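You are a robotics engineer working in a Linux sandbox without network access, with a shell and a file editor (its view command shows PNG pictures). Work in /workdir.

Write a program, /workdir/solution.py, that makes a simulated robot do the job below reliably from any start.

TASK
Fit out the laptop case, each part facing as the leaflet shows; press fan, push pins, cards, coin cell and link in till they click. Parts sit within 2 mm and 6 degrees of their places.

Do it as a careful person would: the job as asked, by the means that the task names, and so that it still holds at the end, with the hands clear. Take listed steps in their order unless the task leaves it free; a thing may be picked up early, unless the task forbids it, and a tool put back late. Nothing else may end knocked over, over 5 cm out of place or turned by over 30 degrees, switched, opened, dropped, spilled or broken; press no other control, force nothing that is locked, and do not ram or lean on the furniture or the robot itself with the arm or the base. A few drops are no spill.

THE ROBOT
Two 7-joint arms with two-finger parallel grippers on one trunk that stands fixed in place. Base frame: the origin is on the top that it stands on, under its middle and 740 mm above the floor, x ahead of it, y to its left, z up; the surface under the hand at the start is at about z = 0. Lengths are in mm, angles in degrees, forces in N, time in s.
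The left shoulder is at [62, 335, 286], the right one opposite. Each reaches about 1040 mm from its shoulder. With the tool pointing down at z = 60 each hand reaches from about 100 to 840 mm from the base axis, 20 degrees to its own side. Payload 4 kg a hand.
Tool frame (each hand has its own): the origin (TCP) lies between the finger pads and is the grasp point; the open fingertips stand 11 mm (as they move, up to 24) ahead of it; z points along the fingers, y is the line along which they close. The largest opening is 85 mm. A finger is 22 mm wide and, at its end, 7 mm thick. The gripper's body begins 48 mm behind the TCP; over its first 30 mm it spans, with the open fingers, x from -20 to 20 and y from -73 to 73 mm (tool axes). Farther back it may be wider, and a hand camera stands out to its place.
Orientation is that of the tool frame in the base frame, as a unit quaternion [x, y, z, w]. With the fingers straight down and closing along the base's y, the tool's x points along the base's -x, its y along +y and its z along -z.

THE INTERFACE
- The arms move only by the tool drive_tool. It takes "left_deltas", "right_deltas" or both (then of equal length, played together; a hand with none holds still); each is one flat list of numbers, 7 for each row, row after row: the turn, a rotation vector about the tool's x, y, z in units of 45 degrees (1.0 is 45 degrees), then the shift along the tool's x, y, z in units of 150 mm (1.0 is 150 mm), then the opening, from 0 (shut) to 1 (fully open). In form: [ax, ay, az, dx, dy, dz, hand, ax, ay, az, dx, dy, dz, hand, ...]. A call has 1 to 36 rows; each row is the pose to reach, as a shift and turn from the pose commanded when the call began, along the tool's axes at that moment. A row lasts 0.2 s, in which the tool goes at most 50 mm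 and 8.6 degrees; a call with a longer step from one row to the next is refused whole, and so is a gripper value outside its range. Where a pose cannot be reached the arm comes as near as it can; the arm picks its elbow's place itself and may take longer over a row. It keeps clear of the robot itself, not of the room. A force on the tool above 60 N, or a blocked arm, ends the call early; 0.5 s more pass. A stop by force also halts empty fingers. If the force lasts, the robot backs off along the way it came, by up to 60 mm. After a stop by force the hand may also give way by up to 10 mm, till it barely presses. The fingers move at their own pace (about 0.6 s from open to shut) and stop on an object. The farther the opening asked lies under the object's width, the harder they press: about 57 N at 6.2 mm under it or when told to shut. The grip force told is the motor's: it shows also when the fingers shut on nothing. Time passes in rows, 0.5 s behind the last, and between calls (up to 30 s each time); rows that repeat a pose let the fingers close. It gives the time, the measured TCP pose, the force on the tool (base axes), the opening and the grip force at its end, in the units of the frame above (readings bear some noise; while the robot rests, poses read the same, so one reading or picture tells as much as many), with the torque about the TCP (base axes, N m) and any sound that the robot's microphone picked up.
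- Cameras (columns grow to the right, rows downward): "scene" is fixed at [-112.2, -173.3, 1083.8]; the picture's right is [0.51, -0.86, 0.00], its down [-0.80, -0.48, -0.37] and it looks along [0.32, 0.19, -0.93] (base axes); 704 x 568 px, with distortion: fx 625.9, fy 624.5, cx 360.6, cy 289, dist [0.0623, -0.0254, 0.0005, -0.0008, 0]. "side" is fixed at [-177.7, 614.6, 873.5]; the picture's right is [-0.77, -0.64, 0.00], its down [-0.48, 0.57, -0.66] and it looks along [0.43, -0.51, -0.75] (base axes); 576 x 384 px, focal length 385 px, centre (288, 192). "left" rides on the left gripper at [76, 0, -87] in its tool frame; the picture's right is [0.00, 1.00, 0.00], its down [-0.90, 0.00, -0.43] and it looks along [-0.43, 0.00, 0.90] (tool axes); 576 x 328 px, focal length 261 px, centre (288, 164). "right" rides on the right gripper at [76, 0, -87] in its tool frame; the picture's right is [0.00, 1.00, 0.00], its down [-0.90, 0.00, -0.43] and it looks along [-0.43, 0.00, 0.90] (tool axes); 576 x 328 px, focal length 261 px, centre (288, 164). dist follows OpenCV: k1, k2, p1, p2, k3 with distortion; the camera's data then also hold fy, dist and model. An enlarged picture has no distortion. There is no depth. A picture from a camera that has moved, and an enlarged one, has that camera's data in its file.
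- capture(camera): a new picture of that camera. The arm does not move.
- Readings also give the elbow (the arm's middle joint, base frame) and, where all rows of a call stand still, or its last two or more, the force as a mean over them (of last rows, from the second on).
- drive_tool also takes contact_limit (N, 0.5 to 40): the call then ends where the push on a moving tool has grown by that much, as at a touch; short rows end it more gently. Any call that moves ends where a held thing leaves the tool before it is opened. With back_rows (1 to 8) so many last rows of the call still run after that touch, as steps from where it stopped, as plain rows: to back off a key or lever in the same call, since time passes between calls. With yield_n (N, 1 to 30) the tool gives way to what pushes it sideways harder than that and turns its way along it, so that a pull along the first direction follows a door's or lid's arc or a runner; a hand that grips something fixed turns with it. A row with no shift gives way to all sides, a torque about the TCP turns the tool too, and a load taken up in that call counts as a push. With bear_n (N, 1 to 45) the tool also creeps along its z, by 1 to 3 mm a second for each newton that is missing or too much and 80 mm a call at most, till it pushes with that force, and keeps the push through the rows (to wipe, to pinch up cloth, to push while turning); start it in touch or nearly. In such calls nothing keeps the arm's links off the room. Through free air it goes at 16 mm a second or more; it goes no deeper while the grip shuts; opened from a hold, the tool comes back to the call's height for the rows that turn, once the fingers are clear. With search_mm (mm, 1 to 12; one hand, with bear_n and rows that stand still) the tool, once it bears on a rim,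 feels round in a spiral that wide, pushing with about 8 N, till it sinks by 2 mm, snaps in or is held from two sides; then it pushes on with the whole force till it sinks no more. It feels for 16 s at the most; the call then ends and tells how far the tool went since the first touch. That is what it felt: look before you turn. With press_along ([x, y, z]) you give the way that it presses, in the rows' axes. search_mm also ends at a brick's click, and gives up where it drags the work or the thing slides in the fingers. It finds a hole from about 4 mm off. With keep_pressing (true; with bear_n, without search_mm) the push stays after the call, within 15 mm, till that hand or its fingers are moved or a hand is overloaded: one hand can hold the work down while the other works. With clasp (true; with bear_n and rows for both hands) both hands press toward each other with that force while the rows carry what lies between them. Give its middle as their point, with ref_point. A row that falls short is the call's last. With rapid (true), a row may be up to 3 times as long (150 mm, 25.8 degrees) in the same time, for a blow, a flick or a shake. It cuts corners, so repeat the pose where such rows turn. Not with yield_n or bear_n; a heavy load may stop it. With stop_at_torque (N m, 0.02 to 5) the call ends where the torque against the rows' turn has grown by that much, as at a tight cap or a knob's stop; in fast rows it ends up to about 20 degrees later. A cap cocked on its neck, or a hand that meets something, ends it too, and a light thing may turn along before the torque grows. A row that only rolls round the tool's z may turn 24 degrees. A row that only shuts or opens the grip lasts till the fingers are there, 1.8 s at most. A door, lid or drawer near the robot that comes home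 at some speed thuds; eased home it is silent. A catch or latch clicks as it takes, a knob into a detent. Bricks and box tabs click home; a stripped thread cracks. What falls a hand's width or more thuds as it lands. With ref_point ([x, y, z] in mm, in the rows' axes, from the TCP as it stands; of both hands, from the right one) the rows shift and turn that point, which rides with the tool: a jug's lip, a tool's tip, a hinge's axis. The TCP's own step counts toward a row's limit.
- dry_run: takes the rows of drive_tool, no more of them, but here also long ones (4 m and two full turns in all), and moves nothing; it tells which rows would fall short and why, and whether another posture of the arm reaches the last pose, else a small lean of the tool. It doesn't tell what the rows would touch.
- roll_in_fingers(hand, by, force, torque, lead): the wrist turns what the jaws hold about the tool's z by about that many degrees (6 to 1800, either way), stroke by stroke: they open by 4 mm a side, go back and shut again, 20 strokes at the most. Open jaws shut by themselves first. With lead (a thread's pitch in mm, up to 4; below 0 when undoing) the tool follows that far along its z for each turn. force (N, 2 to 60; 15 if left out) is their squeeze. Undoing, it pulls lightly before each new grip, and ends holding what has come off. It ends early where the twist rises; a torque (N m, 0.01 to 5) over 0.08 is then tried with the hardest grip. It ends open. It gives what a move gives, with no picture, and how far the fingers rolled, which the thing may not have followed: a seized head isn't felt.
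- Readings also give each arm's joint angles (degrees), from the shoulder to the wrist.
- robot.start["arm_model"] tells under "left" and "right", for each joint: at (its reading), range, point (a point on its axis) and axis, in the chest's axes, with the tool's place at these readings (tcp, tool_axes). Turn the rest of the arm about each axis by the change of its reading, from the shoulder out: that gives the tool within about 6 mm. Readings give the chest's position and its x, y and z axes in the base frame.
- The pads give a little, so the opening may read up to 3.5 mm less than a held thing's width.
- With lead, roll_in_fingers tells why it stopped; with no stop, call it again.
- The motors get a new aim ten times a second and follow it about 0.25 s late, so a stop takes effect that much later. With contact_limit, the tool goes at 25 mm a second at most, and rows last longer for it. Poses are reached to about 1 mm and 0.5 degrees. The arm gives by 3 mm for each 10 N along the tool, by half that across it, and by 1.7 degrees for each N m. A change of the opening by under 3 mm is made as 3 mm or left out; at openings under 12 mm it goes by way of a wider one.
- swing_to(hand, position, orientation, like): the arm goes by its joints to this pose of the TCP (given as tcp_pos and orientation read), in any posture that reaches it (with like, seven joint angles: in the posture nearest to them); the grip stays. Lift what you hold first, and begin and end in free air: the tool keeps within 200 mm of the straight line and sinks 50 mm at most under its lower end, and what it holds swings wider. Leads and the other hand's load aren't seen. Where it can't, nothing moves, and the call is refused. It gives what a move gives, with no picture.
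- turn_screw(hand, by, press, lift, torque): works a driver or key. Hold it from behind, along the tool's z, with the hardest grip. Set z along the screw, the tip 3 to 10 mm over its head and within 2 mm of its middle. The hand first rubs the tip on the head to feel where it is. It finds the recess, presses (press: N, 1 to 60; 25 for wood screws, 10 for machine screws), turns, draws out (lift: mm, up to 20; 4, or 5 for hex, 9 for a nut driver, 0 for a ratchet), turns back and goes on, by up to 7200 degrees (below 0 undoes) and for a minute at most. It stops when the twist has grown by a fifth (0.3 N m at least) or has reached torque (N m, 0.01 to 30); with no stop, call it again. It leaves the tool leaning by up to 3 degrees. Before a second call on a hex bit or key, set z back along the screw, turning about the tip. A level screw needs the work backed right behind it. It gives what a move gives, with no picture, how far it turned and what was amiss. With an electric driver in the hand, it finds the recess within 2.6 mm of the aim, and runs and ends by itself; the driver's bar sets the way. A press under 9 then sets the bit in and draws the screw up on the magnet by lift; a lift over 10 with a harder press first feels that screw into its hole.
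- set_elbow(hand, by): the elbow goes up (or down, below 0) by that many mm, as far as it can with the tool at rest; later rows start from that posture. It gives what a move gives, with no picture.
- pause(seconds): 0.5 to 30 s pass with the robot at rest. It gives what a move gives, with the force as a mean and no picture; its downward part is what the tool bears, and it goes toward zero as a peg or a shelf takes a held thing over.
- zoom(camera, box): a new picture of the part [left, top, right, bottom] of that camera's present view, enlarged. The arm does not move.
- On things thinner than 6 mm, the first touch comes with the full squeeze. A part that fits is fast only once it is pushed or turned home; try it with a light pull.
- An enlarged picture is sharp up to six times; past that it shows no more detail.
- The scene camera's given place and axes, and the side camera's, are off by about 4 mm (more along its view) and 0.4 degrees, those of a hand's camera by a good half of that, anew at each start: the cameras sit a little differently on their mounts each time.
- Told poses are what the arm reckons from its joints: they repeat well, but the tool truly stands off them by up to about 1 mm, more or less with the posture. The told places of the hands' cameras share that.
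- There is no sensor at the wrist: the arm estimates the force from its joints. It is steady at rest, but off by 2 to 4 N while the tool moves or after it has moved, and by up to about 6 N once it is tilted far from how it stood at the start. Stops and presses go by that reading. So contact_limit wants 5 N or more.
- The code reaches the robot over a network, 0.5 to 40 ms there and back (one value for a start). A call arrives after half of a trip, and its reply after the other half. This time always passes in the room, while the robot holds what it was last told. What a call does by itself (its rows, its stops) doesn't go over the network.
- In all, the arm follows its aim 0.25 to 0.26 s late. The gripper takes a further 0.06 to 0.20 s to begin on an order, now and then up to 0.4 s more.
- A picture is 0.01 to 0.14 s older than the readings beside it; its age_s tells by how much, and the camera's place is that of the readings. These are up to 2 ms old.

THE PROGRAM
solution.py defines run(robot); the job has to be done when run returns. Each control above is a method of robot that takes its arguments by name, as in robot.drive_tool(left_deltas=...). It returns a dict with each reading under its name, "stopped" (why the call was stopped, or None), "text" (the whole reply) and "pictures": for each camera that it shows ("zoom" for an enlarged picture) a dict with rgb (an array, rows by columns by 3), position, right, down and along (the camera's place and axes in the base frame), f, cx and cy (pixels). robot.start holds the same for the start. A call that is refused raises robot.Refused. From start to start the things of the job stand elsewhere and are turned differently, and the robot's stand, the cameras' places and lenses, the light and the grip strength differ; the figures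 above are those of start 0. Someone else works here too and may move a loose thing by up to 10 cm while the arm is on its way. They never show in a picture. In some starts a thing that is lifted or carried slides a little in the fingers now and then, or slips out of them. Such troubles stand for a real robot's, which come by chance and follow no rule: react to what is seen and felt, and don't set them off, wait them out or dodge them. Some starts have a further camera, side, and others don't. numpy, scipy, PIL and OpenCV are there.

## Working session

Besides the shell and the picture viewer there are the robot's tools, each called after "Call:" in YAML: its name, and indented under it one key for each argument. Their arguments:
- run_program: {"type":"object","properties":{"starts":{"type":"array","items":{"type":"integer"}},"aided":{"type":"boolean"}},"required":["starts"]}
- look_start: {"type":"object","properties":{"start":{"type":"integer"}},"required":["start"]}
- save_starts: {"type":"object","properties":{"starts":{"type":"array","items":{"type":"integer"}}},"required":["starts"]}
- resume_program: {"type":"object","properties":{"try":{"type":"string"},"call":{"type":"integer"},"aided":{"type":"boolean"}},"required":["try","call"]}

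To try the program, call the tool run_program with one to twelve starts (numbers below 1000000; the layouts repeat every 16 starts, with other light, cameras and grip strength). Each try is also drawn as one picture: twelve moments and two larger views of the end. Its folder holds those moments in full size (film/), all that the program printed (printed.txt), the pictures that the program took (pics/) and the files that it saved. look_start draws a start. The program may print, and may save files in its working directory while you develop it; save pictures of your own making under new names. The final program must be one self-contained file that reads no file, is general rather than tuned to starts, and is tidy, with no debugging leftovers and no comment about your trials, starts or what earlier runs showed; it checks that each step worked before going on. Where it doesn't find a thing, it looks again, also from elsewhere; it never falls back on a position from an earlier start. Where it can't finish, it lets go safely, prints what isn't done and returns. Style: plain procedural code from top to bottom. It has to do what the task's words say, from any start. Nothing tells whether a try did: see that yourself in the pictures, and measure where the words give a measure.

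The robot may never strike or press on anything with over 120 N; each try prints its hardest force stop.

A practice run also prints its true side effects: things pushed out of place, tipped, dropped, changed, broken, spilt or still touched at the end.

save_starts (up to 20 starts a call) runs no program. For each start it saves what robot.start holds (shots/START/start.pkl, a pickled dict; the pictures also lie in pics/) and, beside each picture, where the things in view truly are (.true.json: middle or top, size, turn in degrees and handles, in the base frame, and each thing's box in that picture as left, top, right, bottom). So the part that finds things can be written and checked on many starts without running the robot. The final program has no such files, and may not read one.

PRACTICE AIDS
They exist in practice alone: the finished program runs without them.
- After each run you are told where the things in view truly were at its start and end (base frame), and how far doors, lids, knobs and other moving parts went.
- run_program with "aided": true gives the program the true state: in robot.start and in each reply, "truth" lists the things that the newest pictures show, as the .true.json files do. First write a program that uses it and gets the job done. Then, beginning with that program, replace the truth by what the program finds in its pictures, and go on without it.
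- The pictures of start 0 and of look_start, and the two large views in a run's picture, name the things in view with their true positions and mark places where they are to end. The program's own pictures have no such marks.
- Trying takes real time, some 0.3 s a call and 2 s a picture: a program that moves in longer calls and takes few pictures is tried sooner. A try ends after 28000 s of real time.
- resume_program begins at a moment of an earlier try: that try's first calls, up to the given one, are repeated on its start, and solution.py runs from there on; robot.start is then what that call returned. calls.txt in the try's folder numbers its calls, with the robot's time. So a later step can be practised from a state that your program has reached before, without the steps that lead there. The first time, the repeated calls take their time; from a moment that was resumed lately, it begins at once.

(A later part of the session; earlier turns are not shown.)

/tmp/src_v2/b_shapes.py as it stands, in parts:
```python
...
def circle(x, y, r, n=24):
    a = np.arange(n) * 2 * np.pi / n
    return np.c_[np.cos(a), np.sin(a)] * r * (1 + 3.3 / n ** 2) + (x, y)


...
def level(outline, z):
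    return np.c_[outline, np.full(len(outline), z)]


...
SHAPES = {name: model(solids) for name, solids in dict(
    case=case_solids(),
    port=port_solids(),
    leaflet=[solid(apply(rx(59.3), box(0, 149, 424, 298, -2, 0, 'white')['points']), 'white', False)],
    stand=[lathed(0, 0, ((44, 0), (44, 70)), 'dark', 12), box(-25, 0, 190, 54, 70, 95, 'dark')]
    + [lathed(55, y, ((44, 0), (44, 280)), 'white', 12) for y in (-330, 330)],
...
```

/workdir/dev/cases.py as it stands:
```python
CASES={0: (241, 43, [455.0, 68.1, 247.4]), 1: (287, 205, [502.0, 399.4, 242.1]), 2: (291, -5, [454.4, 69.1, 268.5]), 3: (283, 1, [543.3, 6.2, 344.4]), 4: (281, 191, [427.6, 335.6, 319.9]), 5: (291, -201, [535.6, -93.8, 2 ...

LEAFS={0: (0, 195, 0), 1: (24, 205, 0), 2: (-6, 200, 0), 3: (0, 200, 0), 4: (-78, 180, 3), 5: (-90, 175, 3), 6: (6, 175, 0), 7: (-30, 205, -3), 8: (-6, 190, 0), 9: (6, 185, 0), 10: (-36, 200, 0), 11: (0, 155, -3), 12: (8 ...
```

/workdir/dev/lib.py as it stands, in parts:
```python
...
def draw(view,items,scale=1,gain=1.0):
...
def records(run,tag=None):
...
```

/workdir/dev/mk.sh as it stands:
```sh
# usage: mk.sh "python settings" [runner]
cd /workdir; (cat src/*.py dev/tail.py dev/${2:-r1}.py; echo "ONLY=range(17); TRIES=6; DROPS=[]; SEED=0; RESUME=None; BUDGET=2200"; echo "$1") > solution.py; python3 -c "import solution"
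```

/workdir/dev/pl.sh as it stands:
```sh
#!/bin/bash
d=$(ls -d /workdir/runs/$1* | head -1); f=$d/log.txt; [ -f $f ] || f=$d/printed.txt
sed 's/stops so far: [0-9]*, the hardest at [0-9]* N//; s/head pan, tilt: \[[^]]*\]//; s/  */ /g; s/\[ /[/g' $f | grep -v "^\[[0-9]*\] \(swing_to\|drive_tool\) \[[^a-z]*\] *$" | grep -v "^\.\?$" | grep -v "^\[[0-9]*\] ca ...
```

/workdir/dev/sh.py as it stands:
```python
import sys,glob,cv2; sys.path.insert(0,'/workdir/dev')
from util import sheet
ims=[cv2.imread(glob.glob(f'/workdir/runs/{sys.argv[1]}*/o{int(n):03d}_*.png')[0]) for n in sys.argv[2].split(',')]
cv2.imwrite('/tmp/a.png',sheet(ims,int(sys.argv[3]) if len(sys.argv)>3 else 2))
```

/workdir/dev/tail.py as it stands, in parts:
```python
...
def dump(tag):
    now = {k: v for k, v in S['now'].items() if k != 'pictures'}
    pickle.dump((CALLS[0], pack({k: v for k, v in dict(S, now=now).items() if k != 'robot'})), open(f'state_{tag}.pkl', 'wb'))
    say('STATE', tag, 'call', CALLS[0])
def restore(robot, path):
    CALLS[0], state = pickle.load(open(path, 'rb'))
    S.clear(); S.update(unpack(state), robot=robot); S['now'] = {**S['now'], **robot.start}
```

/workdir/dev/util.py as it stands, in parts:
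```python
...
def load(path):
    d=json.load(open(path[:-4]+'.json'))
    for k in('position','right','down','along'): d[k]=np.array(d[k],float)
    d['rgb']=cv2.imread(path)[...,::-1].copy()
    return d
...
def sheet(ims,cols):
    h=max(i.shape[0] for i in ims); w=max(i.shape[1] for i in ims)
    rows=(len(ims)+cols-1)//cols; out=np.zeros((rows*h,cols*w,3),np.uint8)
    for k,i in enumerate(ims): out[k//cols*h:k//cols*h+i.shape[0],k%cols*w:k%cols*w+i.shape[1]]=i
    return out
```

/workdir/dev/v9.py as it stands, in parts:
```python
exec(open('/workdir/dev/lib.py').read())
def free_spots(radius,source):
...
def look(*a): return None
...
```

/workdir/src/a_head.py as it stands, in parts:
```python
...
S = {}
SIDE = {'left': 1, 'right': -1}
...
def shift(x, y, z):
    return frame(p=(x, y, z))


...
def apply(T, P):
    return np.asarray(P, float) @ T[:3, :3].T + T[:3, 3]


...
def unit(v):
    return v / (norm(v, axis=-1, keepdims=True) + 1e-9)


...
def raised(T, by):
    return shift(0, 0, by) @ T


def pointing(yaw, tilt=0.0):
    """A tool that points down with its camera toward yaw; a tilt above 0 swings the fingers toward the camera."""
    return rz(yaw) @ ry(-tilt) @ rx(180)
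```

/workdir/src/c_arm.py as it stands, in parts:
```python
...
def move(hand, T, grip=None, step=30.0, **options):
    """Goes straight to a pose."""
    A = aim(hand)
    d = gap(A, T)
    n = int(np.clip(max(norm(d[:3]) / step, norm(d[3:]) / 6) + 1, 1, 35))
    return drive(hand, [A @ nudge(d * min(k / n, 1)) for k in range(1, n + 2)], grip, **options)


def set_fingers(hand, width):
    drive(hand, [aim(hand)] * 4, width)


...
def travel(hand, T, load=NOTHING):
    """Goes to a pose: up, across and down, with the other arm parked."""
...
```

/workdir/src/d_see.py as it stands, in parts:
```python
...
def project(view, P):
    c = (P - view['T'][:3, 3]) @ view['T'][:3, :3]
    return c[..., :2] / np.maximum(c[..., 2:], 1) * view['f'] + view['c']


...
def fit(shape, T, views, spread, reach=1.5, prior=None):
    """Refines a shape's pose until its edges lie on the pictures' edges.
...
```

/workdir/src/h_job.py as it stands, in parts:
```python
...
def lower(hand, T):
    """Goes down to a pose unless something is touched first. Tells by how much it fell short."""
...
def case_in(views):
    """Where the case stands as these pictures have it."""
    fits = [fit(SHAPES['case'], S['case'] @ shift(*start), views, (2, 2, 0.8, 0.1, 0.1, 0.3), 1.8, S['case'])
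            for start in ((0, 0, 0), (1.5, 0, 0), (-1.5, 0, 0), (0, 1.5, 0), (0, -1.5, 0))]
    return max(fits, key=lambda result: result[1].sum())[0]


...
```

```bash
cd /workdir; for s in 0 10 4; do echo == $s; bash dev/pl.sh 019_start$s 200 | sed -n '/====== 8/,/====== 10/p' | grep "inhand\|lower\|FEEL\|failed\|locate\|picked\|seek"; done; grep "case \[" runs/019_start0/log.txt | sed -n 18,30p;  python3 dev/sh.py 019_start0 80,81,82,83,97,98
```

```text
== 0
[839] locate 79 pin 0.91 [393.4 -94.1 6.2] yaw -136 lean 0.0 moved 1 TRUE(391,-96,6 yaw 44 tilt 90 z[0, 11])
[843] lower short -0.47 lat [0.25 1.09] bias [0.69 0.65 -0.31] F [0.2, 0.8, 1.0] False
[846] picked 10.7 34.0
[864] inhand 80 pin [-0.53 -0.39 -0.09 -0.03 0.76 0.01] [0.82]
[868] lower short 8.23 lat [0.46 0.99] bias [0.14 0.36 -0.88] F [0.3, 0.1, 3.9] True
[885] FEEL 7.23 [-0.94 -0.81]
[886] inhand 82 pin [0.03 -0.03 -0.02 -0.01 -0.91 0.03] [0.86]
[891] lower short 4.69 lat [-1.59 0.14] bias [0.61 0.38 -0.59] F [1.2, 0.4, 2.1] True
[902] FEEL 0.89 [0.51 1.54]
[923] lower short -0.68 lat [-0.64 0.83] bias [-0.26 0.76 -0.34] F [-0.6, -0.1, 1.8] False
[957] locate 88 pin 0.9 [381.3 -425.8 7.8] yaw -123 lean 9.8 moved 2 TRUE(380,-427,6 yaw -65 tilt 100 z[-2, 14])
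[961] lower short 0.44 lat [0.5 0.22] bias [0.91 0.36 0.31] F [0.5, -0.5, 0.3] False
[964] failed: the part was not lifted
[971] locate 90 pin 0.56 [387.1 -430.5 9.6] yaw 53 lean 89.4 moved 7 TRUE(387,-429,6 yaw -39 tilt 90 z[-2, 13])
[994] locate 92 pin 0.91 [388.5 -427.6 6.3] yaw -129 lean 1.3 moved 3 TRUE(387,-429,6 yaw -39 tilt 90 z[-2, 13])
[1004] locate 94 pin 0.91 [388.7 -428.1 6.9] yaw -129 lean 0.7 moved 1 TRUE(387,-429,6 yaw -39 tilt 90 z[-2, 13])
[1008] lower short 0.54 lat [1.15 0.54] bias [0.9 0.68 0.26] F [-0.1, -0.4, -1.1] False
[1011] picked 10.4 36.2
[1023] lower short 0.69 lat [0.54 0.41] bias [0.9 0.68 0.26] F [-0.3, 0.0, 0.9] False
[1049] locate 96 pin 0.7 [106.2 -169.7 5.2] yaw 47 lean 1.5 moved 1 TRUE(107,-168,6 yaw 137 tilt 90 z[-2, 13])
[1053] lower short -0.09 lat [0.63 -0.1 ] bias [0.18 0.05 -0.25] F [-1.2, 0.6, 0.7] False
[1056] picked 10.7 36.3
[1069] inhand 97 pin [-1.04 -0.08 -0.29 -0. 0.14 -0.08] [0.82]
[1074] lower short 8.26 lat [0.8 0.47] bias [0.49 0.52 -0.76] F [-0.9, 0.1, -1.6] True
[1082] FEEL -0.14 [-1.6 -1.13]
[1102] lower short -0.19 lat [0.1 0.47] bias [0.48 0.31 -0.21] F [-0.1, -0.1, 1.6] False
== 10
[634] locate 60 pin 0.74 [45.6 -149. 6.8] yaw 44 lean 4.8 moved 1 TRUE(47,-147,6 yaw -137 tilt 90 z[0, 11])
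[637] lower short -0.79 lat [-1.06 -0.3 ] bias [-0.72 -0.85 -0.15] F [-1.4, -0.3, 0.1] False
[640] picked 10.4 34.9
[656] inhand 61 pin [0.1 -0.03 -0.53 -0.02 -0.81 -0.04] [0.89]
[659] lower short -0.14 lat [-0.57 -0.84] bias [-0.31 -0.59 -0.36] F [-1.6, -0.7, -0.5] False
[677] lower short -0.82 lat [-0.29 -0.68] bias [-0.36 -0.63 -0.56] F [-1.5, 0.1, 1.1] False
[710] locate 67 pin 0.94 [129.4 -221.8 8.3] yaw -147 lean 92.0 moved 1 TRUE(129,-221,7 yaw 133 tilt 180 z[0, 14])
[716] locate 69 pin 0.9 [129.1 -222.2 7.7] yaw -175 lean 92.3 moved 0 TRUE(129,-221,7 yaw 133 tilt 180 z[0, 14])
[721] lower short 0.34 lat [-0.02 -0.77] bias [-0.12 -0.65 -0.56] F [-0.9, 0.4, 2.0] False
[724] failed: the grip did not take
[732] locate 71 pin 0.26 [148.9 -207.6 9.1] yaw 78 lean 83.9 moved 25 TRUE(40,-226,7 yaw 154 tilt 180 z[0, 14])
[762] seek pin 0.34(361,-242,19)
[780] seek pin 0.34(361,-242,19) 0.92(39,-227,20)
[809] locate 75 pin 0.97 [40.4 -225.9 8.9] yaw -105 lean 90.6 moved 2 TRUE(40,-226,7 yaw 154 tilt 180 z[0, 14])
[822] locate 77 pin 0.58 [40. -225.8 9.7] yaw -106 lean 91.3 moved 0 TRUE(40,-226,7 yaw 154 tilt 180 z[0, 14])
[839] lower short 0.03 lat [-0.16 -1.02] bias [-0.35 -0.66 0.08] F [-0.7, 0.7, -0.2] False
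[842] picked 10.8 30.0
[860] lower short -0.22 lat [-0.5 -0.6] bias [-0.35 -0.66 0.08] F [-0.8, -0.3, -0.5] False
[871] locate 79 pin 0.66 [111.8 -141.8 7. ] yaw 180 lean 7.6 moved 3 TRUE(111,-141,6 yaw -90 tilt 90 z[-2, 13])
[887] lower short -0.1 lat [0.21 -0.55] bias [-0.1 -0.61 -0.1 ] F [-0.7, 1.1, 0.4] False
[890] picked 10.8 34.5
[891] failed: there is no clear way
[912] lower short -0.21 lat [-0.14 -0.65] bias [-0.1 -0.61 -0.1 ] F [-0.8, 0.9, 0.8] False
[934] locate 81 pin 0.42 [129.1 -19.4 6.9] yaw 0 lean 25.2 moved 1 TRUE(131,-19,6 yaw 90 tilt 90 z[-2, 13])
[950] lower short -0.48 lat [-1.01 -0.62] bias [-1.21 -0.61 0.16] F [-1.1, 1.2, 0.8] False
[953] picked 10.4 27.4
[966] inhand 82 pin [-0.31 0.27 -0.39 0.02 1.49 0.11] [0.63]
[968] inhand 84 pin [-0.27 0.17 -0.22 0. 1.25 0.03] [0.65]
[969] inhand 86 pin [-0.22 0.15 -0.08 0.03 -0.35 0.06] [0.73]
[974] lower short 9.8 lat [-2.04 -1.03] bias [-0.57 -0.71 -0.08] F [-0.2, -0.3, 1.3] True
[975] failed: the part slipped out
[1002] seek pin 0.91(265,285,18) 0.58(229,295,19) 0.47(282,292,18)
[1026] locate 90 pin 0.73 [265.5 285. 18.9] yaw -76 lean 1.6 moved 1 TRUE(266,284,19 yaw -166 tilt 90 z[11, 27])
[1030] lower short 0.83 lat [-0.33 0.06] bias [-0.36 -0.44 0.21] F [-0.4, 0.5, 1.8] False
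[1033] picked 10.8 33.6
[1054] lower short 0.17 lat [-0.22 -0.28] bias [-0.36 -0.44 0.21] F [-0.2, 0.5, -0.3] False
[1070] locate 92 pin 0.18 [230.2 298.6 15.7] yaw 85 lean 30.0 moved 4 TRUE(396,53,5 yaw 89 tilt 90 z[-2, 13])
[1095] seek pin 1.00(398,53,6) 0.56(212,231,18) 0.54(237,152,19) 0.53(321,241,18)
[1116] locate 95 pin 0.37 [205.1 249.9 18.1] yaw -177 lean 34.1 moved 20 TRUE(396,53,5 yaw 89 tilt 90 z[-2, 13])
[1142] seek pin 1.00(398,53,6) 0.27(229,295,18) 0.38(204,155,19)
[1145] seek pin 1.00(398,53,6) 0.27(229,295,18) 0.38(204,155,19)
[1150] seek pin 1.00(398,53,6) 0.27(229,295,18) 0.38(204,155,19)
[1159] seek pin 1.00(398,53,6) 0.27(229,295,18) 0.38(204,155,19)
[1167] seek pin 1.00(398,53,6) 0.27(229,295,18) 0.38(204,155,19) 0.37(121,552,5) 0.33(89,489,20)
[1173] seek pin 1.00(398,53,6) 0.27(229,295,18) 0.38(204,155,19) 0.37(121,552,5) 0.33(89,489,20) 0.49(120,527,21)
[1192] seek pin 1.00(398,53,6) 0.27(229,295,18) 0.38(204,155,19) 0.37(121,552,5) 0.33(89,489,20) 0.49(120,527,21) 0.52(356,-240,18)
[1200] locate 104 pin 0.66 [397.4 52.3 6.3] yaw 179 lean 10.5 moved 1 TRUE(396,53,5 yaw 89 tilt 90 z[-2, 13])
[1215] lower short 0.05 lat [-0.14 -0.46] bias [-0.21 -0.58 0.27] F [0.8, -0.5, 1.1] False
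[1218] picked 10.4 34.2
[1235] inhand 105 pin [-0.65 0.03 -0.41 -0.01 0.91 -0.05] [0.9]
[1240] lower short 5.21 lat [-0.36 -0.69] bias [-0.36 -0.63 -0.52] F [-0.9, -0.5, 0.9] True
[1249] FEEL 0.21 [-0.16 2.11]
[1271] lower short 0.09 lat [-0.88 -0.79] bias [-0.62 -0.82 0.44] F [-0.2, 0.8, -0.5] False
== 4
[780] locate 82 pin 0.74 [156.9 -254.9 13.5] yaw -125 lean 0.8 moved 2 TRUE(156,-256,12 yaw 144 tilt 90 z[5, 18])
[788] locate 84 pin 0.6 [157.1 -254.4 13.9] yaw -126 lean 7.1 moved 1 TRUE(156,-256,12 yaw 144 tilt 90 z[5, 18])
[804] lower short -0.46 lat [0.3 0.1] bias [0.25 -0.08 0.14] F [2.2, -0.5, 1.4] False
[807] picked 10.4 35.0
[814] lower short 1.89 lat [-0.12 -0.58] bias [0.25 -0.08 0.14] F [0.8, 0.8, 6.0] False
[840] locate 86 pin 0.92 [280.2 -18.2 5.2] yaw -135 lean 1.4 moved 1 TRUE(278,-20,5 yaw 135 tilt 90 z[-1, 12])
[844] lower short 0.18 lat [1.01 0.42] bias [0.77 0.6 0.03] F [0.3, 1.0, 0.3] False
[847] picked 10.4 29.6
[860] inhand 87 pin [-0.68 -0.1 -0.02 -0.01 0.93 -0.1 ] [0.72]
[865] lower short 8.98 lat [1.16 -0.1 ] bias [0.65 0.25 -0.07] F [-1.5, 2.5, 0.3] True
[882] FEEL 9.28 [2.96 -2.2 ]
[883] inhand 89 pin [-0.15 -0.02 -0.32 0.02 -2.55 0.01] [0.84]
[884] inhand 91 pin [-0.24 0.03 -0.25 -0.01 -0.81 0.04] [0.8]
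[885] inhand 93 pin [-0.13 -0.04 -0.1 0.01 0.36 0.01] [0.71]
[886] inhand 95 pin [0.02 -0.01 0.01 0.01 -0.09 0.01] [0.71]
[892] lower short 4.19 lat [0.14 -1.02] bias [0.27 0.2 -0.21] F [-2.5, 2.0, 2.4] True
[909] FEEL 0.39 [-0.36 2.08]
[932] lower short 0.26 lat [0.4 0.86] bias [0.31 0.49 0.07] F [-0.5, 1.6, -0.4] False
[980] locate 101 pin 0.77 [320.6 -193.5 13.8] yaw -63 lean 0.2 moved 3 TRUE(321,-194,12 yaw -153 tilt 90 z[5, 18])
[1000] locate 103 pin 0.76 [320.2 -192.5 13.1] yaw -63 lean 0.7 moved 1 TRUE(321,-194,12 yaw -153 tilt 90 z[5, 18])
[1004] lower short 0.29 lat [0.06 0.26] bias [0.33 0.51 0.29] F [-1.8, 0.2, 1.4] False
[1007] picked 10.7 29.3
[1020] inhand 104 pin [-0.74 -0.35 0.03 -0. -1.33 -0.04] [0.71]
[1023] lower short 3.03 lat [0.62 1.06] bias [0.32 0.18 -0.31] F [-1.5, 3.7, 2.9] False
[1033] FEEL 3.53 [-0.38 -7.14]
[1034] inhand 106 pin [7.3 0.2 -2.6 -0. -10.46 0.04] [0.76]
[1034] failed: the part cannot be lined up
[1051] lower short 0.25 lat [0.61 0.56] bias [0.43 0.28 -0.24] F [-1.9, 0.7, 1.7] False
[1061] locate 109 pin 0.73 [103.6 202. 6.4] yaw -45 lean 1.9 moved 7 TRUE(105,201,6 yaw -135 tilt 90 z[-2, 13])
[1066] lower short 0.05 lat [0.08 0.45] bias [0.23 0.39 0.2 ] F [0.0, 2.0, -0.7] False
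[1069] picked 10.7 30.3
[1084] inhand 110 pin [-1.01 -0.3 -1.58 -0. -9.07 -0.06] [0.88]
[1085] inhand 112 pin [-0.25 -0.08 -0.1 -0.03 0.18 0.08] [0.81]
[1088] lower short 0.5 lat [0.49 0.28] bias [0.49 0.02 -0.41] F [-1.4, 4.8, 2.6] False
[1112] lower short 0.07 lat [0.4 -0.59] bias [0.42 -0.17 0.45] F [-1.0, 3.2, 1.8] False
[700] case [ 0.65  1.21  0.93 -0.01  0.01  0.01] [0.83]
[712] case [0.95 1.39 1.11 0.   0.06 0.11] [0.69 0.74]
[792] case [ 1.3   1.06  0.59  0.01  0.02 -0.  ] [0.76]
[804] case [0.93 1.15 1.11 0.   0.01 0.  ] [0.81 0.75]
[864] case [ 0.62  0.6  -0.88 -0.07 -0.   -0.12] [0.75]
[886] case [ 0.53  0.61 -0.82 -0.07 -0.01 -0.13] [0.71]
[918] case [-0.66  0.25  0.46  0.01 -0.01 -0.06] [0.96 0.76]
[1069] case [-0.57  0.94 -1.05 -0.01 -0.01 -0.01] [0.86]
[1096] case [-0.01 -0.61 -0.3  -0.01 -0.01 -0.02] [0.89 0.88]
[1145] case [ 0.35  0.55 -0.07 -0.01  0.01  0.03] [0.79]
[1156] case [ 0.28  0.68 -0.04  0.03 -0.01 -0.  ] [0.8  0.78]
[1229] case [ 0.78  0.8   0.94  0.01  0.03 -0.  ] [0.81]
[1240] case [ 0.24  1.07  1.03  0.01  0.02 -0.06] [0.8  0.78]
```

View /tmp/a.png

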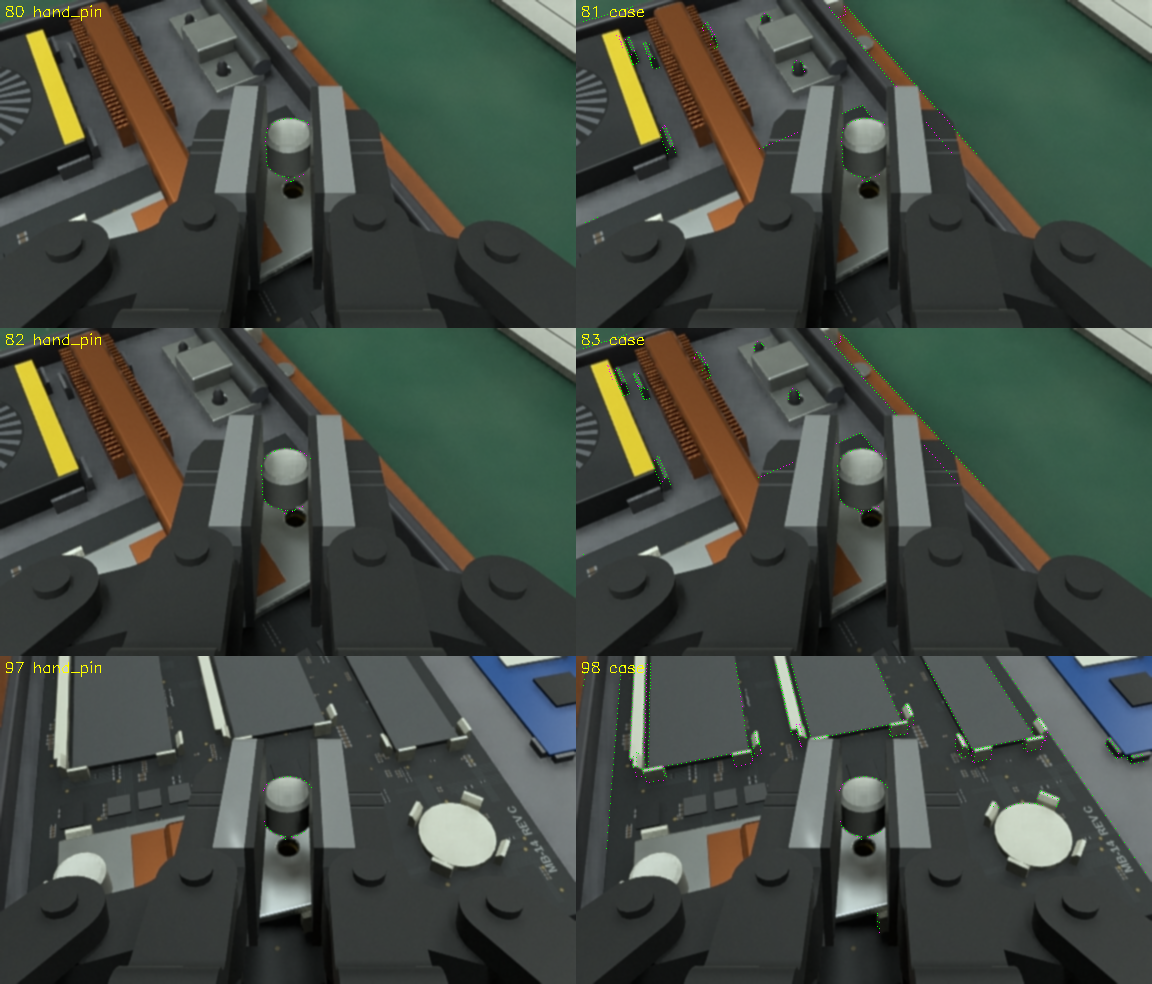

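```bash
cd /workdir; cat > /tmp/p1.py <<'E'
exec(open('/workdir/dev/lib.py').read())
ims=[]
for run in ('019_start0','019_start10','019_start4'):
    R=records(run,('inhand','case','check'))
    for i,r in enumerate(R):
        if r['tag']=='inhand' and r['name']=='pin':
            v=r['views'][0]; c=R[i+1]; cv=c['views'][0]; T=v['tool']@inv(r['r'])
            res=[]
            for spread in ((5,5,5,.01,10,10),):
                U,sh=fit(SHAPES['pin'],T,[v],spread,.6); 
            C,shc=fit(SHAPES['case'],c['r'],[cv],(5,5,5,.1,.1,.3),.6)
            fw=unit(v['tool'][:3,2]*(1,1,0)); sd=np.cross((0,0,1),fw); B=np.c_[fw,sd,(0,0,1)]
            hs=[apply(c['r'],(-58,y,19)) for y in (84,38)]; k=int(norm(hs[1]-T[:3,3])<norm(hs[0]-T[:3,3])); h=hs[k]; h2=apply(C,(-58,(84,38)[k],19))
            print(run[4:],r['n'],'prior->est',(T[:3,3]-(v['tool']@inv(r['G']))[:3,3])@B,'free-est',(U[:3,3]-T[:3,3])@B,'axis',T[:3,0]@B,U[:3,0]@B,'| hole free-est',(h2-h)@B,'est-S',(h-apply(c['case'],(-58,(84,38)[k],19)))@B, 'tip-hole',(apply(T,(-5.8,0,0))-h)@B)
            im=draw(v,[(SHAPES['pin'],T)],3,1.3)
            for P,col in ((level(circle(0,0,2.8,40),0)+h,(255,255,0)),(level(circle(0,0,2.3,40),-2)+h,(0,255,255))):
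                for u,w in (project(v,P)+.5)*3-.5: im[int(round(w)),int(round(u))]=col
            u,w=((project(v,T[:3,3])+.5)*3).astype(int); ims.append(np.ascontiguousarray(im[w-170:w+130,u-110:u+110])); cv2.putText(ims[-1],f"{run[9:]}:{r['n']}",(2,14),0,.5,(255,255,0))
cv2.imwrite('/tmp/a.png',sheet(ims,6)[...,::-1])
E
python3 /tmp/p1.py
```

```text
start0 80 prior->est [ 0.02 -0.39 -0.54] free-est [ 0.6  -0.07 -0.75] axis [ 0.14 -0.    0.99] [0.14 0.02 0.99] | hole free-est [ 0.13  0.02 -0.16] est-S [-0.32 -1.03 -0.98] tip-hole [0.12 0.27 5.58]
start0 82 prior->est [ 0.03 -0.03  0.02] free-est [ 0.98  0.11 -1.03] axis [ 0.11 -0.01  0.99] [ 0.06 -0.02  1.  ] | hole free-est [ 0.06 -0.01 -0.15] est-S [-0.22 -1.03 -0.93] tip-hole [-2.07  1.23  6.55]
start0 97 prior->est [ 0.16 -0.08 -1.07] free-est [ 1.51 -0.07 -1.67] axis [ 0.12 -0.    0.99] [0.06 0.02 1.  ] | hole free-est [ 0.05  0.01 -0.06] est-S [-0.8   0.77 -1.07] tip-hole [-0.08 -0.26  5.16]
start10 61 prior->est [ 0.53 -0.04  0.04] free-est [ 1.62  0.15 -1.8 ] axis [ 0.11 -0.    0.99] [ 0.09 -0.03  1.  ] | hole free-est [-0.02 -0.    0.03] est-S [-1.17 -0.24  0.11] tip-hole [ 2.03 -0.32  5.38]
start10 82 prior->est [ 0.35  0.27 -0.35] free-est [ 2.59  0.15 -2.92] axis [0.15 0.   0.99] [ 0.09 -0.1   0.99] | hole free-est [ 0.01  0.04 -0.02] est-S [-1.21 -0.37 -0.29] tip-hole [-0.31  0.9   5.71]
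start10 84 prior->est [ 0.18  0.17 -0.3 ] free-est [ 1.71  0.04 -1.91] axis [ 0.15 -0.    0.99] [ 0.14 -0.12  0.98] | hole free-est [ 0.02  0.03 -0.03] est-S [-1.19 -0.43 -0.63] tip-hole [-1.1   0.76  5.27]
start10 86 prior->est [ 0.05  0.15 -0.23] free-est [ 2.77 -0.33 -2.73] axis [0.13 0.   0.99] [0.04 0.03 1.  ] | hole free-est [ 0.01  0.04 -0.04] est-S [-1.05 -0.34 -0.49] tip-hole [-1.25  0.96  6.67]
start10 105 prior->est [ 0.33  0.03 -0.7 ] free-est [ 1.69 -0.08 -2.11] axis [0.14 0.   0.99] [ 0.11 -0.02  0.99] | hole free-est [-0.    0.04 -0.02] est-S [-0.92 -0.35 -0.56] tip-hole [-0.1   0.81  5.45]
start4 87 prior->est [-0.06 -0.1  -0.68] free-est [ 0.01  0.3  -0.06] axis [0.14 0.   0.99] [ 0.16 -0.13  0.98] | hole free-est [ 0.61  0.26 -0.5 ] est-S [ 0.58  2.12 -0.43] tip-hole [-0.28 -2.09  5.72]
start4 89 prior->est [ 0.3  -0.02 -0.18] free-est [ 0.74  0.04 -0.88] axis [0.08 0.   1.  ] [ 0.07 -0.    1.  ] | hole free-est [ 1.83  1.12 -1.54] est-S [0.06 1.14 0.18] tip-hole [ 1.17 -2.07  5.78]
start4 91 prior->est [ 0.22  0.03 -0.27] free-est [ 1.08 -0.09 -1.36] axis [0.11 0.01 0.99] [0.11 0.02 0.99] | hole free-est [ 0.34  0.08 -0.38] est-S [ 1.14  2.33 -0.64] tip-hole [-3.84 -3.54  2.12]
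start4 93 prior->est [ 0.08 -0.04 -0.14] free-est [ 1.15  0.4  -1.13] axis [0.12 0.01 0.99] [ 0.06 -0.1   0.99] | hole free-est [ 0.49  0.12 -0.55] est-S [ 1.03  2.38 -0.81] tip-hole [-3.63 -3.22  0.54]
start4 95 prior->est [-0.01 -0.01  0.02] free-est [-0.32  0.35  0.31] axis [0.12 0.01 0.99] [ 0.16 -0.13  0.98] | hole free-est [ 0.74  0.14 -0.79] est-S [ 0.85  2.42 -0.59] tip-hole [-3.42 -3.17  0.33]
start4 104 prior->est [-0.12 -0.35 -0.73] free-est [ 0.87  0.19 -0.89] axis [ 0.1 -0.   1. ] [ 0.06 -0.07  1.  ] | hole free-est [ 0.01  0.   -0.04] est-S [-0.75  1.88 -0.64] tip-hole [ 1.02 -2.31  6.13]
start4 106 prior->est [3.45 0.23 6.94] free-est [-0.66 -0.12  0.66] axis [-0.06  0.    1.  ] [-0.03  0.07  1.  ] | hole free-est [ 0.08  0.   -0.14] est-S [-0.3   1.81 -0.58] tip-hole [-0.97  0.36  7.83]
start4 110 prior->est [ 1.45 -0.3  -1.18] free-est [ 1.12  0.14 -1.75] axis [-0.04 -0.    1.  ] [ 0.05 -0.05  1.  ] | hole free-est [-0.02 -0.01 -0.08] est-S [-0.25  1.98 -0.47] tip-hole [ 2.58 -1.7   5.33]
start4 112 prior->est [ 0.07 -0.08 -0.26] free-est [ 0.04  0.07 -0.44] axis [0.13 0.   0.99] [ 0.2  -0.01  0.98] | hole free-est [ 0.06 -0.01 -0.07] est-S [-0.34  1.3  -0.48] tip-hole [0.37 0.8  4.27]
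```

View /tmp/a.png

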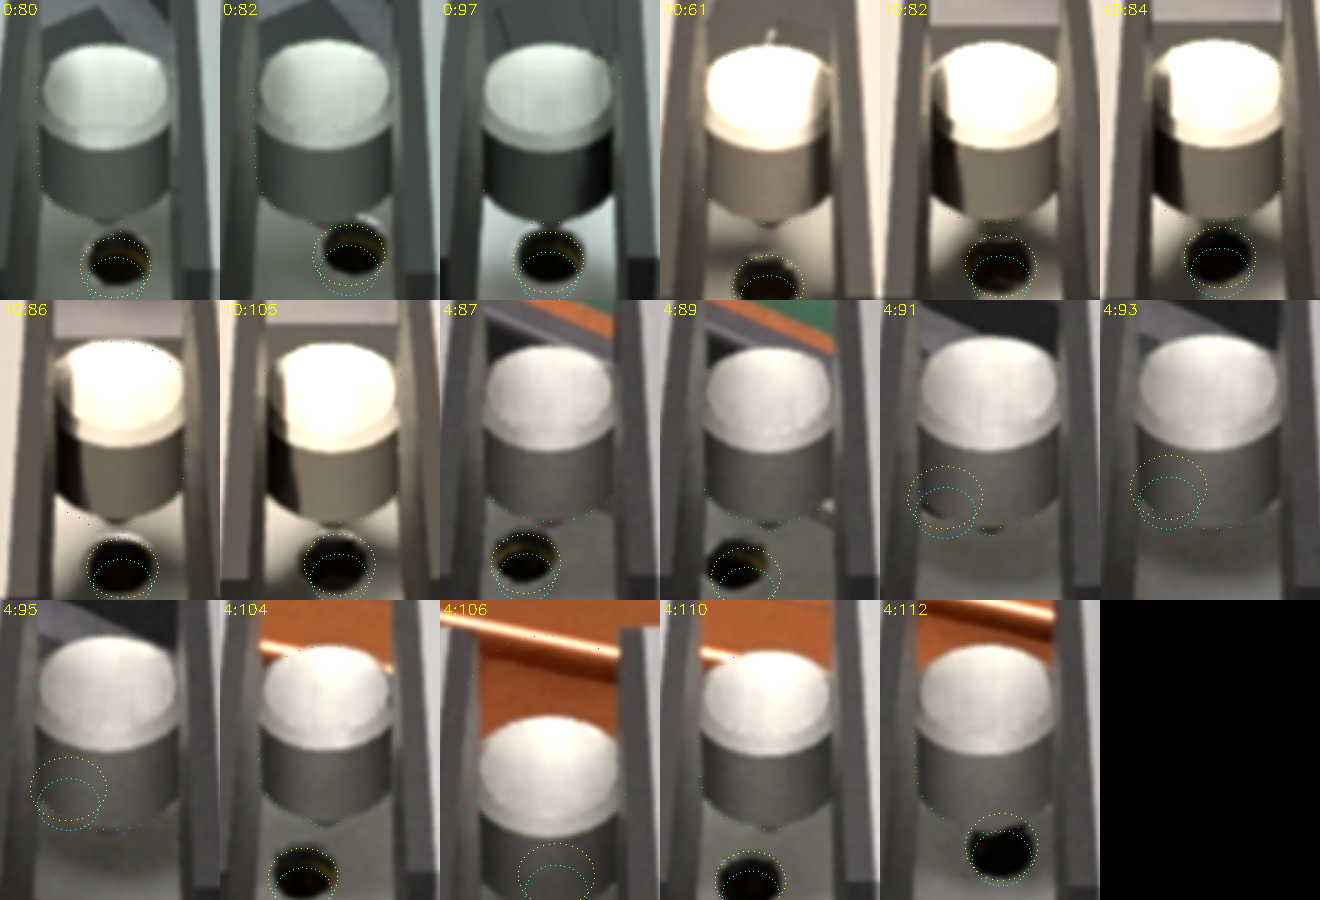

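```bash
cd /workdir; grep STATE runs/019_start0/log.txt | head -12; cat > dev/e9.py <<'E'
def run(robot):
    restore(robot, '/workdir/runs/019_start0/state_2.pkl')
    rng=np.random.default_rng(0); out=[]
    for hand,T in (('left',S['case']@shift(18,40,0)@shift(0,0,40)@pointing(270)),('right',S['case']@shift(18,40,0)@shift(0,0,40)@pointing(270))):
        travel(hand,T); set_fingers(hand,70)
        for i in range(22):
            U=shift(*rng.uniform(-3,3,2),rng.uniform(-6,6))@T
            move(hand,U,step=8)
            if i%2: lower(hand,raised(U,-6))
            m0=np.array(S['now'][hand+'_tcp_pos'])
            v=look(hand,apply(S['case'],[(-10,20,15),(50,80,15)]),15); C=fit(SHAPES['case'],case_in([v]),[v],(3,3,3,.01,.01,.3),.6)[0]
            out.append((hand,S['aim'][hand].copy(),m0,np.array(S['now'][hand+'_tcp_pos']),v['tool'],C,S['now'][hand+'_orientation']))
    pickle.dump(out,open('land.pkl','wb'))
E
bash dev/mk.sh "" e9
```

```text
[132] STATE 0 call 62
[220] STATE 1 call 98
[268] STATE 2 call 130
[409] STATE 3 call 194
[532] STATE 4 call 263
[588] STATE 5 call 296
[631] STATE 6 call 324
[731] STATE 7 call 386
[804] STATE 8 call 422
[932] STATE 9 call 476
[1113] STATE 10 call 571
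[1175] STATE 11 call 611
```

Call:
resume_program:
  try: "019_start0"
  call: 130
  aided: true

```text
start 0: the program ran to its end; ended at 415 s after 134 calls; force stops 0; side effects: lb case is still touched; picture: runs/020_start0/film.png
truly, at the start (base frame, mm): blue touchpad board middle [419.0, -238.0, 15.0], turned -88.0 degrees; long battery pack middle [410.0, 402.0, 16.0], turned -92.0 degrees; laptop speaker middle [218.0, 501.0, 18.0], turned -92.0 degrees; lid hinge middle [240.0, 350.0, 18.0], turned -92.0 degrees; laptop speaker middle [216.0, 445.0, 18.0], turned -92.0 degrees; lid hinge middle [186.0, 352.0, 18.0], turned -92.0 degrees; copper heat sink middle [6.0, 153.0, 6.0], turned 76.0 degrees; green port board middle [400.0, -373.0, 17.0], turned -88.0 degrees; cooling fan middle [319.0, 329.0, 18.0], turned -92.0 degrees; push pin middle [391.0, -96.0, 6.0], turned 44.0 degrees; push pin middle [380.0, -427.0, 6.0], turned -64.0 degrees; green memory module middle [349.0, -232.0, 15.0], turned -88.0 degrees; green memory module middle [285.0, -234.0, 15.0], turned 92.0 degrees; red storage card middle [224.0, -242.0, 15.0], turned -88.0 degrees; coin cell middle [304.0, -390.0, 15.0], turned -88.0 degrees; radio card middle [302.0, -328.0, 15.0], turned -88.0 degrees
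truly, at the end (base frame, mm): blue touchpad board middle [419.0, -238.0, 15.0], turned -88.0 degrees; long battery pack middle [410.0, 402.0, 16.0], turned -92.0 degrees; laptop speaker middle [169.0, -84.0, 16.0], turned -90.0 degrees; lid hinge middle [240.0, 350.0, 18.0], turned -92.0 degrees; laptop speaker middle [169.0, 184.0, 16.0], turned -90.0 degrees; lid hinge middle [186.0, 352.0, 18.0], turned -92.0 degrees; copper heat sink middle [6.0, 153.0, 6.0], turned 76.0 degrees; green port board middle [400.0, -373.0, 17.0], turned -88.0 degrees; cooling fan middle [319.0, 329.0, 18.0], turned -92.0 degrees; push pin middle [391.0, -96.0, 6.0], turned 44.0 degrees; push pin middle [380.0, -427.0, 6.0], turned -64.0 degrees; green memory module middle [349.0, -232.0, 15.0], turned -88.0 degrees; green memory module middle [285.0, -234.0, 15.0], turned 92.0 degrees; red storage card middle [224.0, -242.0, 15.0], turned -88.0 degrees; coin cell middle [304.0, -390.0, 15.0], turned -88.0 degrees; radio card middle [302.0, -328.0, 15.0], turned -88.0 degrees
```

```bash
cd /workdir; cat > /tmp/p2.py <<'E'
exec(open('/workdir/dev/lib.py').read())
out=pickle.load(open(sys.argv[1],'rb'))
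for hand in SIDE:
    rows=[o for o in out if o[0]==hand]; p0=(18,50,15)
    c=np.array([o[1][:3,3] for o in rows]); m=np.array([o[3] for o in rows]); k=np.array([o[4][:3,3] for o in rows]); e=np.array([apply(o[5],p0) for o in rows])
    t=k-(e-np.median(e,0)); ok=c[:,2]>float(sys.argv[2])
    for i in range(len(rows)): print(hand,round(c[i,2],1),'m-c',m[i]-c[i],'k-m',k[i]-m[i],'t-k',t[i]-k[i])
    for n,x in (('c',c),('m',m),('k',k)): print(hand,'std true -',n,(t-x)[ok].std(0))
E
python3 /tmp/p2.py runs/020_start0/land.pkl 36
```

```text
left 34.5 m-c [ 0.17 -0.25  0.11] k-m [ 0.77  0.52 -0.1 ] t-k [-0.03 -0.31 -0.02]
left 39.0 m-c [ 0.49 -0.21 -0.15] k-m [ 0.63  0.28 -0.43] t-k [ 0.11 -0.05  0.04]
left 40.5 m-c [-0.25  0.4  -0.12] k-m [ 0.76  0.31 -0.51] t-k [ 0.07 -0.27  0.21]
left 36.5 m-c [-0.76 -0.31  0.51] k-m [ 0.64  0.4  -0.65] t-k [-0.14  0.1   0.24]
left 42.8 m-c [-1.25 -0.63 -2.76] k-m [ 0.77  0.24 -0.51] t-k [ 0.06  0.07 -0.02]
left 33.4 m-c [-0.77 -0.24  0.51] k-m [ 0.71  0.25 -0.58] t-k [-0.   -0.12  0.18]
left 34.3 m-c [-0.7  -0.16 -0.24] k-m [ 0.57  0.42 -0.26] t-k [ 0.09 -0.09 -0.05]
left 35.8 m-c [-1.05  0.25 -0.07] k-m [ 0.64  0.34 -0.38] t-k [-0.07 -0.12  0.  ]
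left 46.0 m-c [-1.   -0.33  0.33] k-m [ 0.69  0.26 -0.35] t-k [-0.17  0.02 -0.03]
left 35.8 m-c [-1.49  0.26 -0.01] k-m [ 0.73  0.13 -0.59] t-k [ 0.11 -0.07  0.08]
left 35.6 m-c [-0.44 -0.16  0.08] k-m [ 0.25  0.22 -0.08] t-k [ 0.21  0.01 -0.19]
left 31.7 m-c [-0.74 -0.48  2.08] k-m [ 0.5   0.13 -0.12] t-k [ 0.05  0.04 -0.12]
left 45.2 m-c [-0.22  0.34 -0.11] k-m [ 0.69  0.17 -0.65] t-k [-0.05 -0.11  0.17]
left 31.9 m-c [ 0.15 -0.56  1.84] k-m [ 0.48  0.61 -0.23] t-k [ 0.1  -0.34  0.05]
left 38.7 m-c [-0.17 -0.65 -0.1 ] k-m [ 0.63  0.13 -0.07] t-k [-0.16  0.05 -0.28]
left 35.5 m-c [-0.55 -0.09  0.42] k-m [ 0.67 -0.08 -0.62] t-k [0.   0.17 0.17]
left 43.4 m-c [-0.71  0.08 -0.14] k-m [ 1.04  0.14 -0.46] t-k [-0.17  0.13  0.18]
left 33.1 m-c [-1.04 -0.14  0.46] k-m [ 0.43  0.3  -0.12] t-k [ 0.1  -0.05 -0.09]
left 39.4 m-c [-1.12 -0.43  0.9 ] k-m [ 0.64  0.31 -0.57] t-k [-0.09  0.   -0.  ]
left 33.5 m-c [-0.64 -0.31  0.57] k-m [ 0.78  0.13 -0.41] t-k [-0.05  0.14 -0.04]
left 35.1 m-c [-0.53 -0.82  0.01] k-m [ 0.73  0.06 -0.37] t-k [-0.07  0.18  0.02]
left 36.1 m-c [-0.29 -1.32  0.24] k-m [ 0.59  0.24 -0.4 ] t-k [ 0.08 -0.   -0.03]
left std true - c [0.54 0.44 0.95]
left std true - m [0.14 0.12 0.09]
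left std true - k [0.11 0.11 0.15]
right 38.4 m-c [ 0.2  -0.18  0.22] k-m [0.86 0.39 0.45] t-k [ 0.01 -0.11 -0.07]
right 39.1 m-c [-0.14 -0.1  -0.33] k-m [0.79 0.29 0.39] t-k [ 0.12 -0.11 -0.03]
right 40.0 m-c [ 0.15  0.15 -0.2 ] k-m [0.81 0.32 0.2 ] t-k [ 0.07 -0.12  0.  ]
right 39.9 m-c [-0.46  0.35 -0.04] k-m [0.98 0.48 0.28] t-k [-0.05 -0.13  0.04]
right 43.1 m-c [0.1  0.11 0.31] k-m [0.93 0.35 0.01] t-k [-0.03  0.07  0.11]
right 37.4 m-c [-0.49  0.2  -0.43] k-m [0.68 0.2  0.27] t-k [ 0.36  0.02 -0.03]
right 42.5 m-c [-0.29  0.07 -0.03] k-m [0.82 0.6  0.11] t-k [ 0.06 -0.2   0.07]
right 36.7 m-c [ 0.   -0.32 -0.25] k-m [ 0.7   0.63 -0.01] t-k [ 0.21 -0.09  0.08]
right 34.2 m-c [ 0.13  0.17 -0.08] k-m [1.09 0.48 0.09] t-k [-0.07 -0.02  0.15]
right 39.5 m-c [-0.19 -0.11 -0.59] k-m [1.   0.28 0.39] t-k [ 0.    0.13 -0.04]
right 44.7 m-c [ 0.2  -0.16 -0.08] k-m [0.95 0.2  0.13] t-k [-0.01  0.12  0.23]
right 30.8 m-c [-0.14  0.49  3.11] k-m [0.94 0.3  0.03] t-k [-0.05 -0.11 -0.  ]
right 37.2 m-c [-0.22 -0.17 -0.59] k-m [0.9  0.48 0.19] t-k [ 0.01 -0.11  0.1 ]
right 39.2 m-c [-0.24 -0.28  0.03] k-m [0.88 0.33 0.17] t-k [ 0.13 -0.01  0.14]
right 41.4 m-c [0.05 0.68 0.23] k-m [1.06 0.14 0.25] t-k [-0.15  0.06 -0.01]
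right 33.9 m-c [-1.06 -0.14 -0.25] k-m [0.91 0.14 0.08] t-k [-0.06  0.02  0.21]
right 45.1 m-c [-0.65  0.1  -0.65] k-m [0.85 0.15 0.48] t-k [-0.    0.06 -0.  ]
right 34.4 m-c [-0.85 -0.15 -0.48] k-m [1.06 0.32 0.41] t-k [-0.2   0.03 -0.1 ]
right 45.6 m-c [-0.07 -0.71 -0.49] k-m [0.64 0.35 0.1 ] t-k [0.2  0.01 0.05]
right 30.9 m-c [0.12 0.02 2.6 ] k-m [0.95 0.53 0.1 ] t-k [-0.02 -0.1  -0.04]
right 35.5 m-c [-0.43  0.02 -0.89] k-m [0.9  0.09 0.07] t-k [ 0.1   0.06 -0.08]
right 34.6 m-c [-0.74 -0.24  0.05] k-m [1.32 0.2  0.28] t-k [-0.29  0.13 -0.11]
right std true - c [0.24 0.28 0.3 ]
right std true - m [0.06 0.1  0.11]
right std true - k [0.12 0.1  0.08]
```

```bash
cd /workdir; cat > /tmp/p3.py <<'E'
exec(open('/workdir/dev/lib.py').read())
ims=[]
for run in ('019_start0','019_start10','019_start4'):
    for r in records(run,('locate','check')):
        if r.get('name')=='pin' and r['r'][0]>.4 or r.get('k') in (8,) :
            T=r['r'][1] if r['tag']=='locate' else r['r'][0]@r['r'][1]
            v=r['views'][1]; im=draw(v,[(SHAPES['pin'],T)],3,1.0); u,w=((project(v,apply(T,(2,0,0)))+.5)*3).astype(int); im=np.pad(im,((200,200),(200,200),(0,0)))
            ims.append(np.ascontiguousarray(im[w+200-110:w+200+110,u+200-110:u+200+110])); cv2.putText(ims[-1],f"{run[9:]}:{r['n']}",(2,14),0,.5,(255,255,0))
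cv2.imwrite('/tmp/a.png',sheet(ims,6)[...,::-1])
E
python3 /tmp/p3.py
```

```text
(no output)
```

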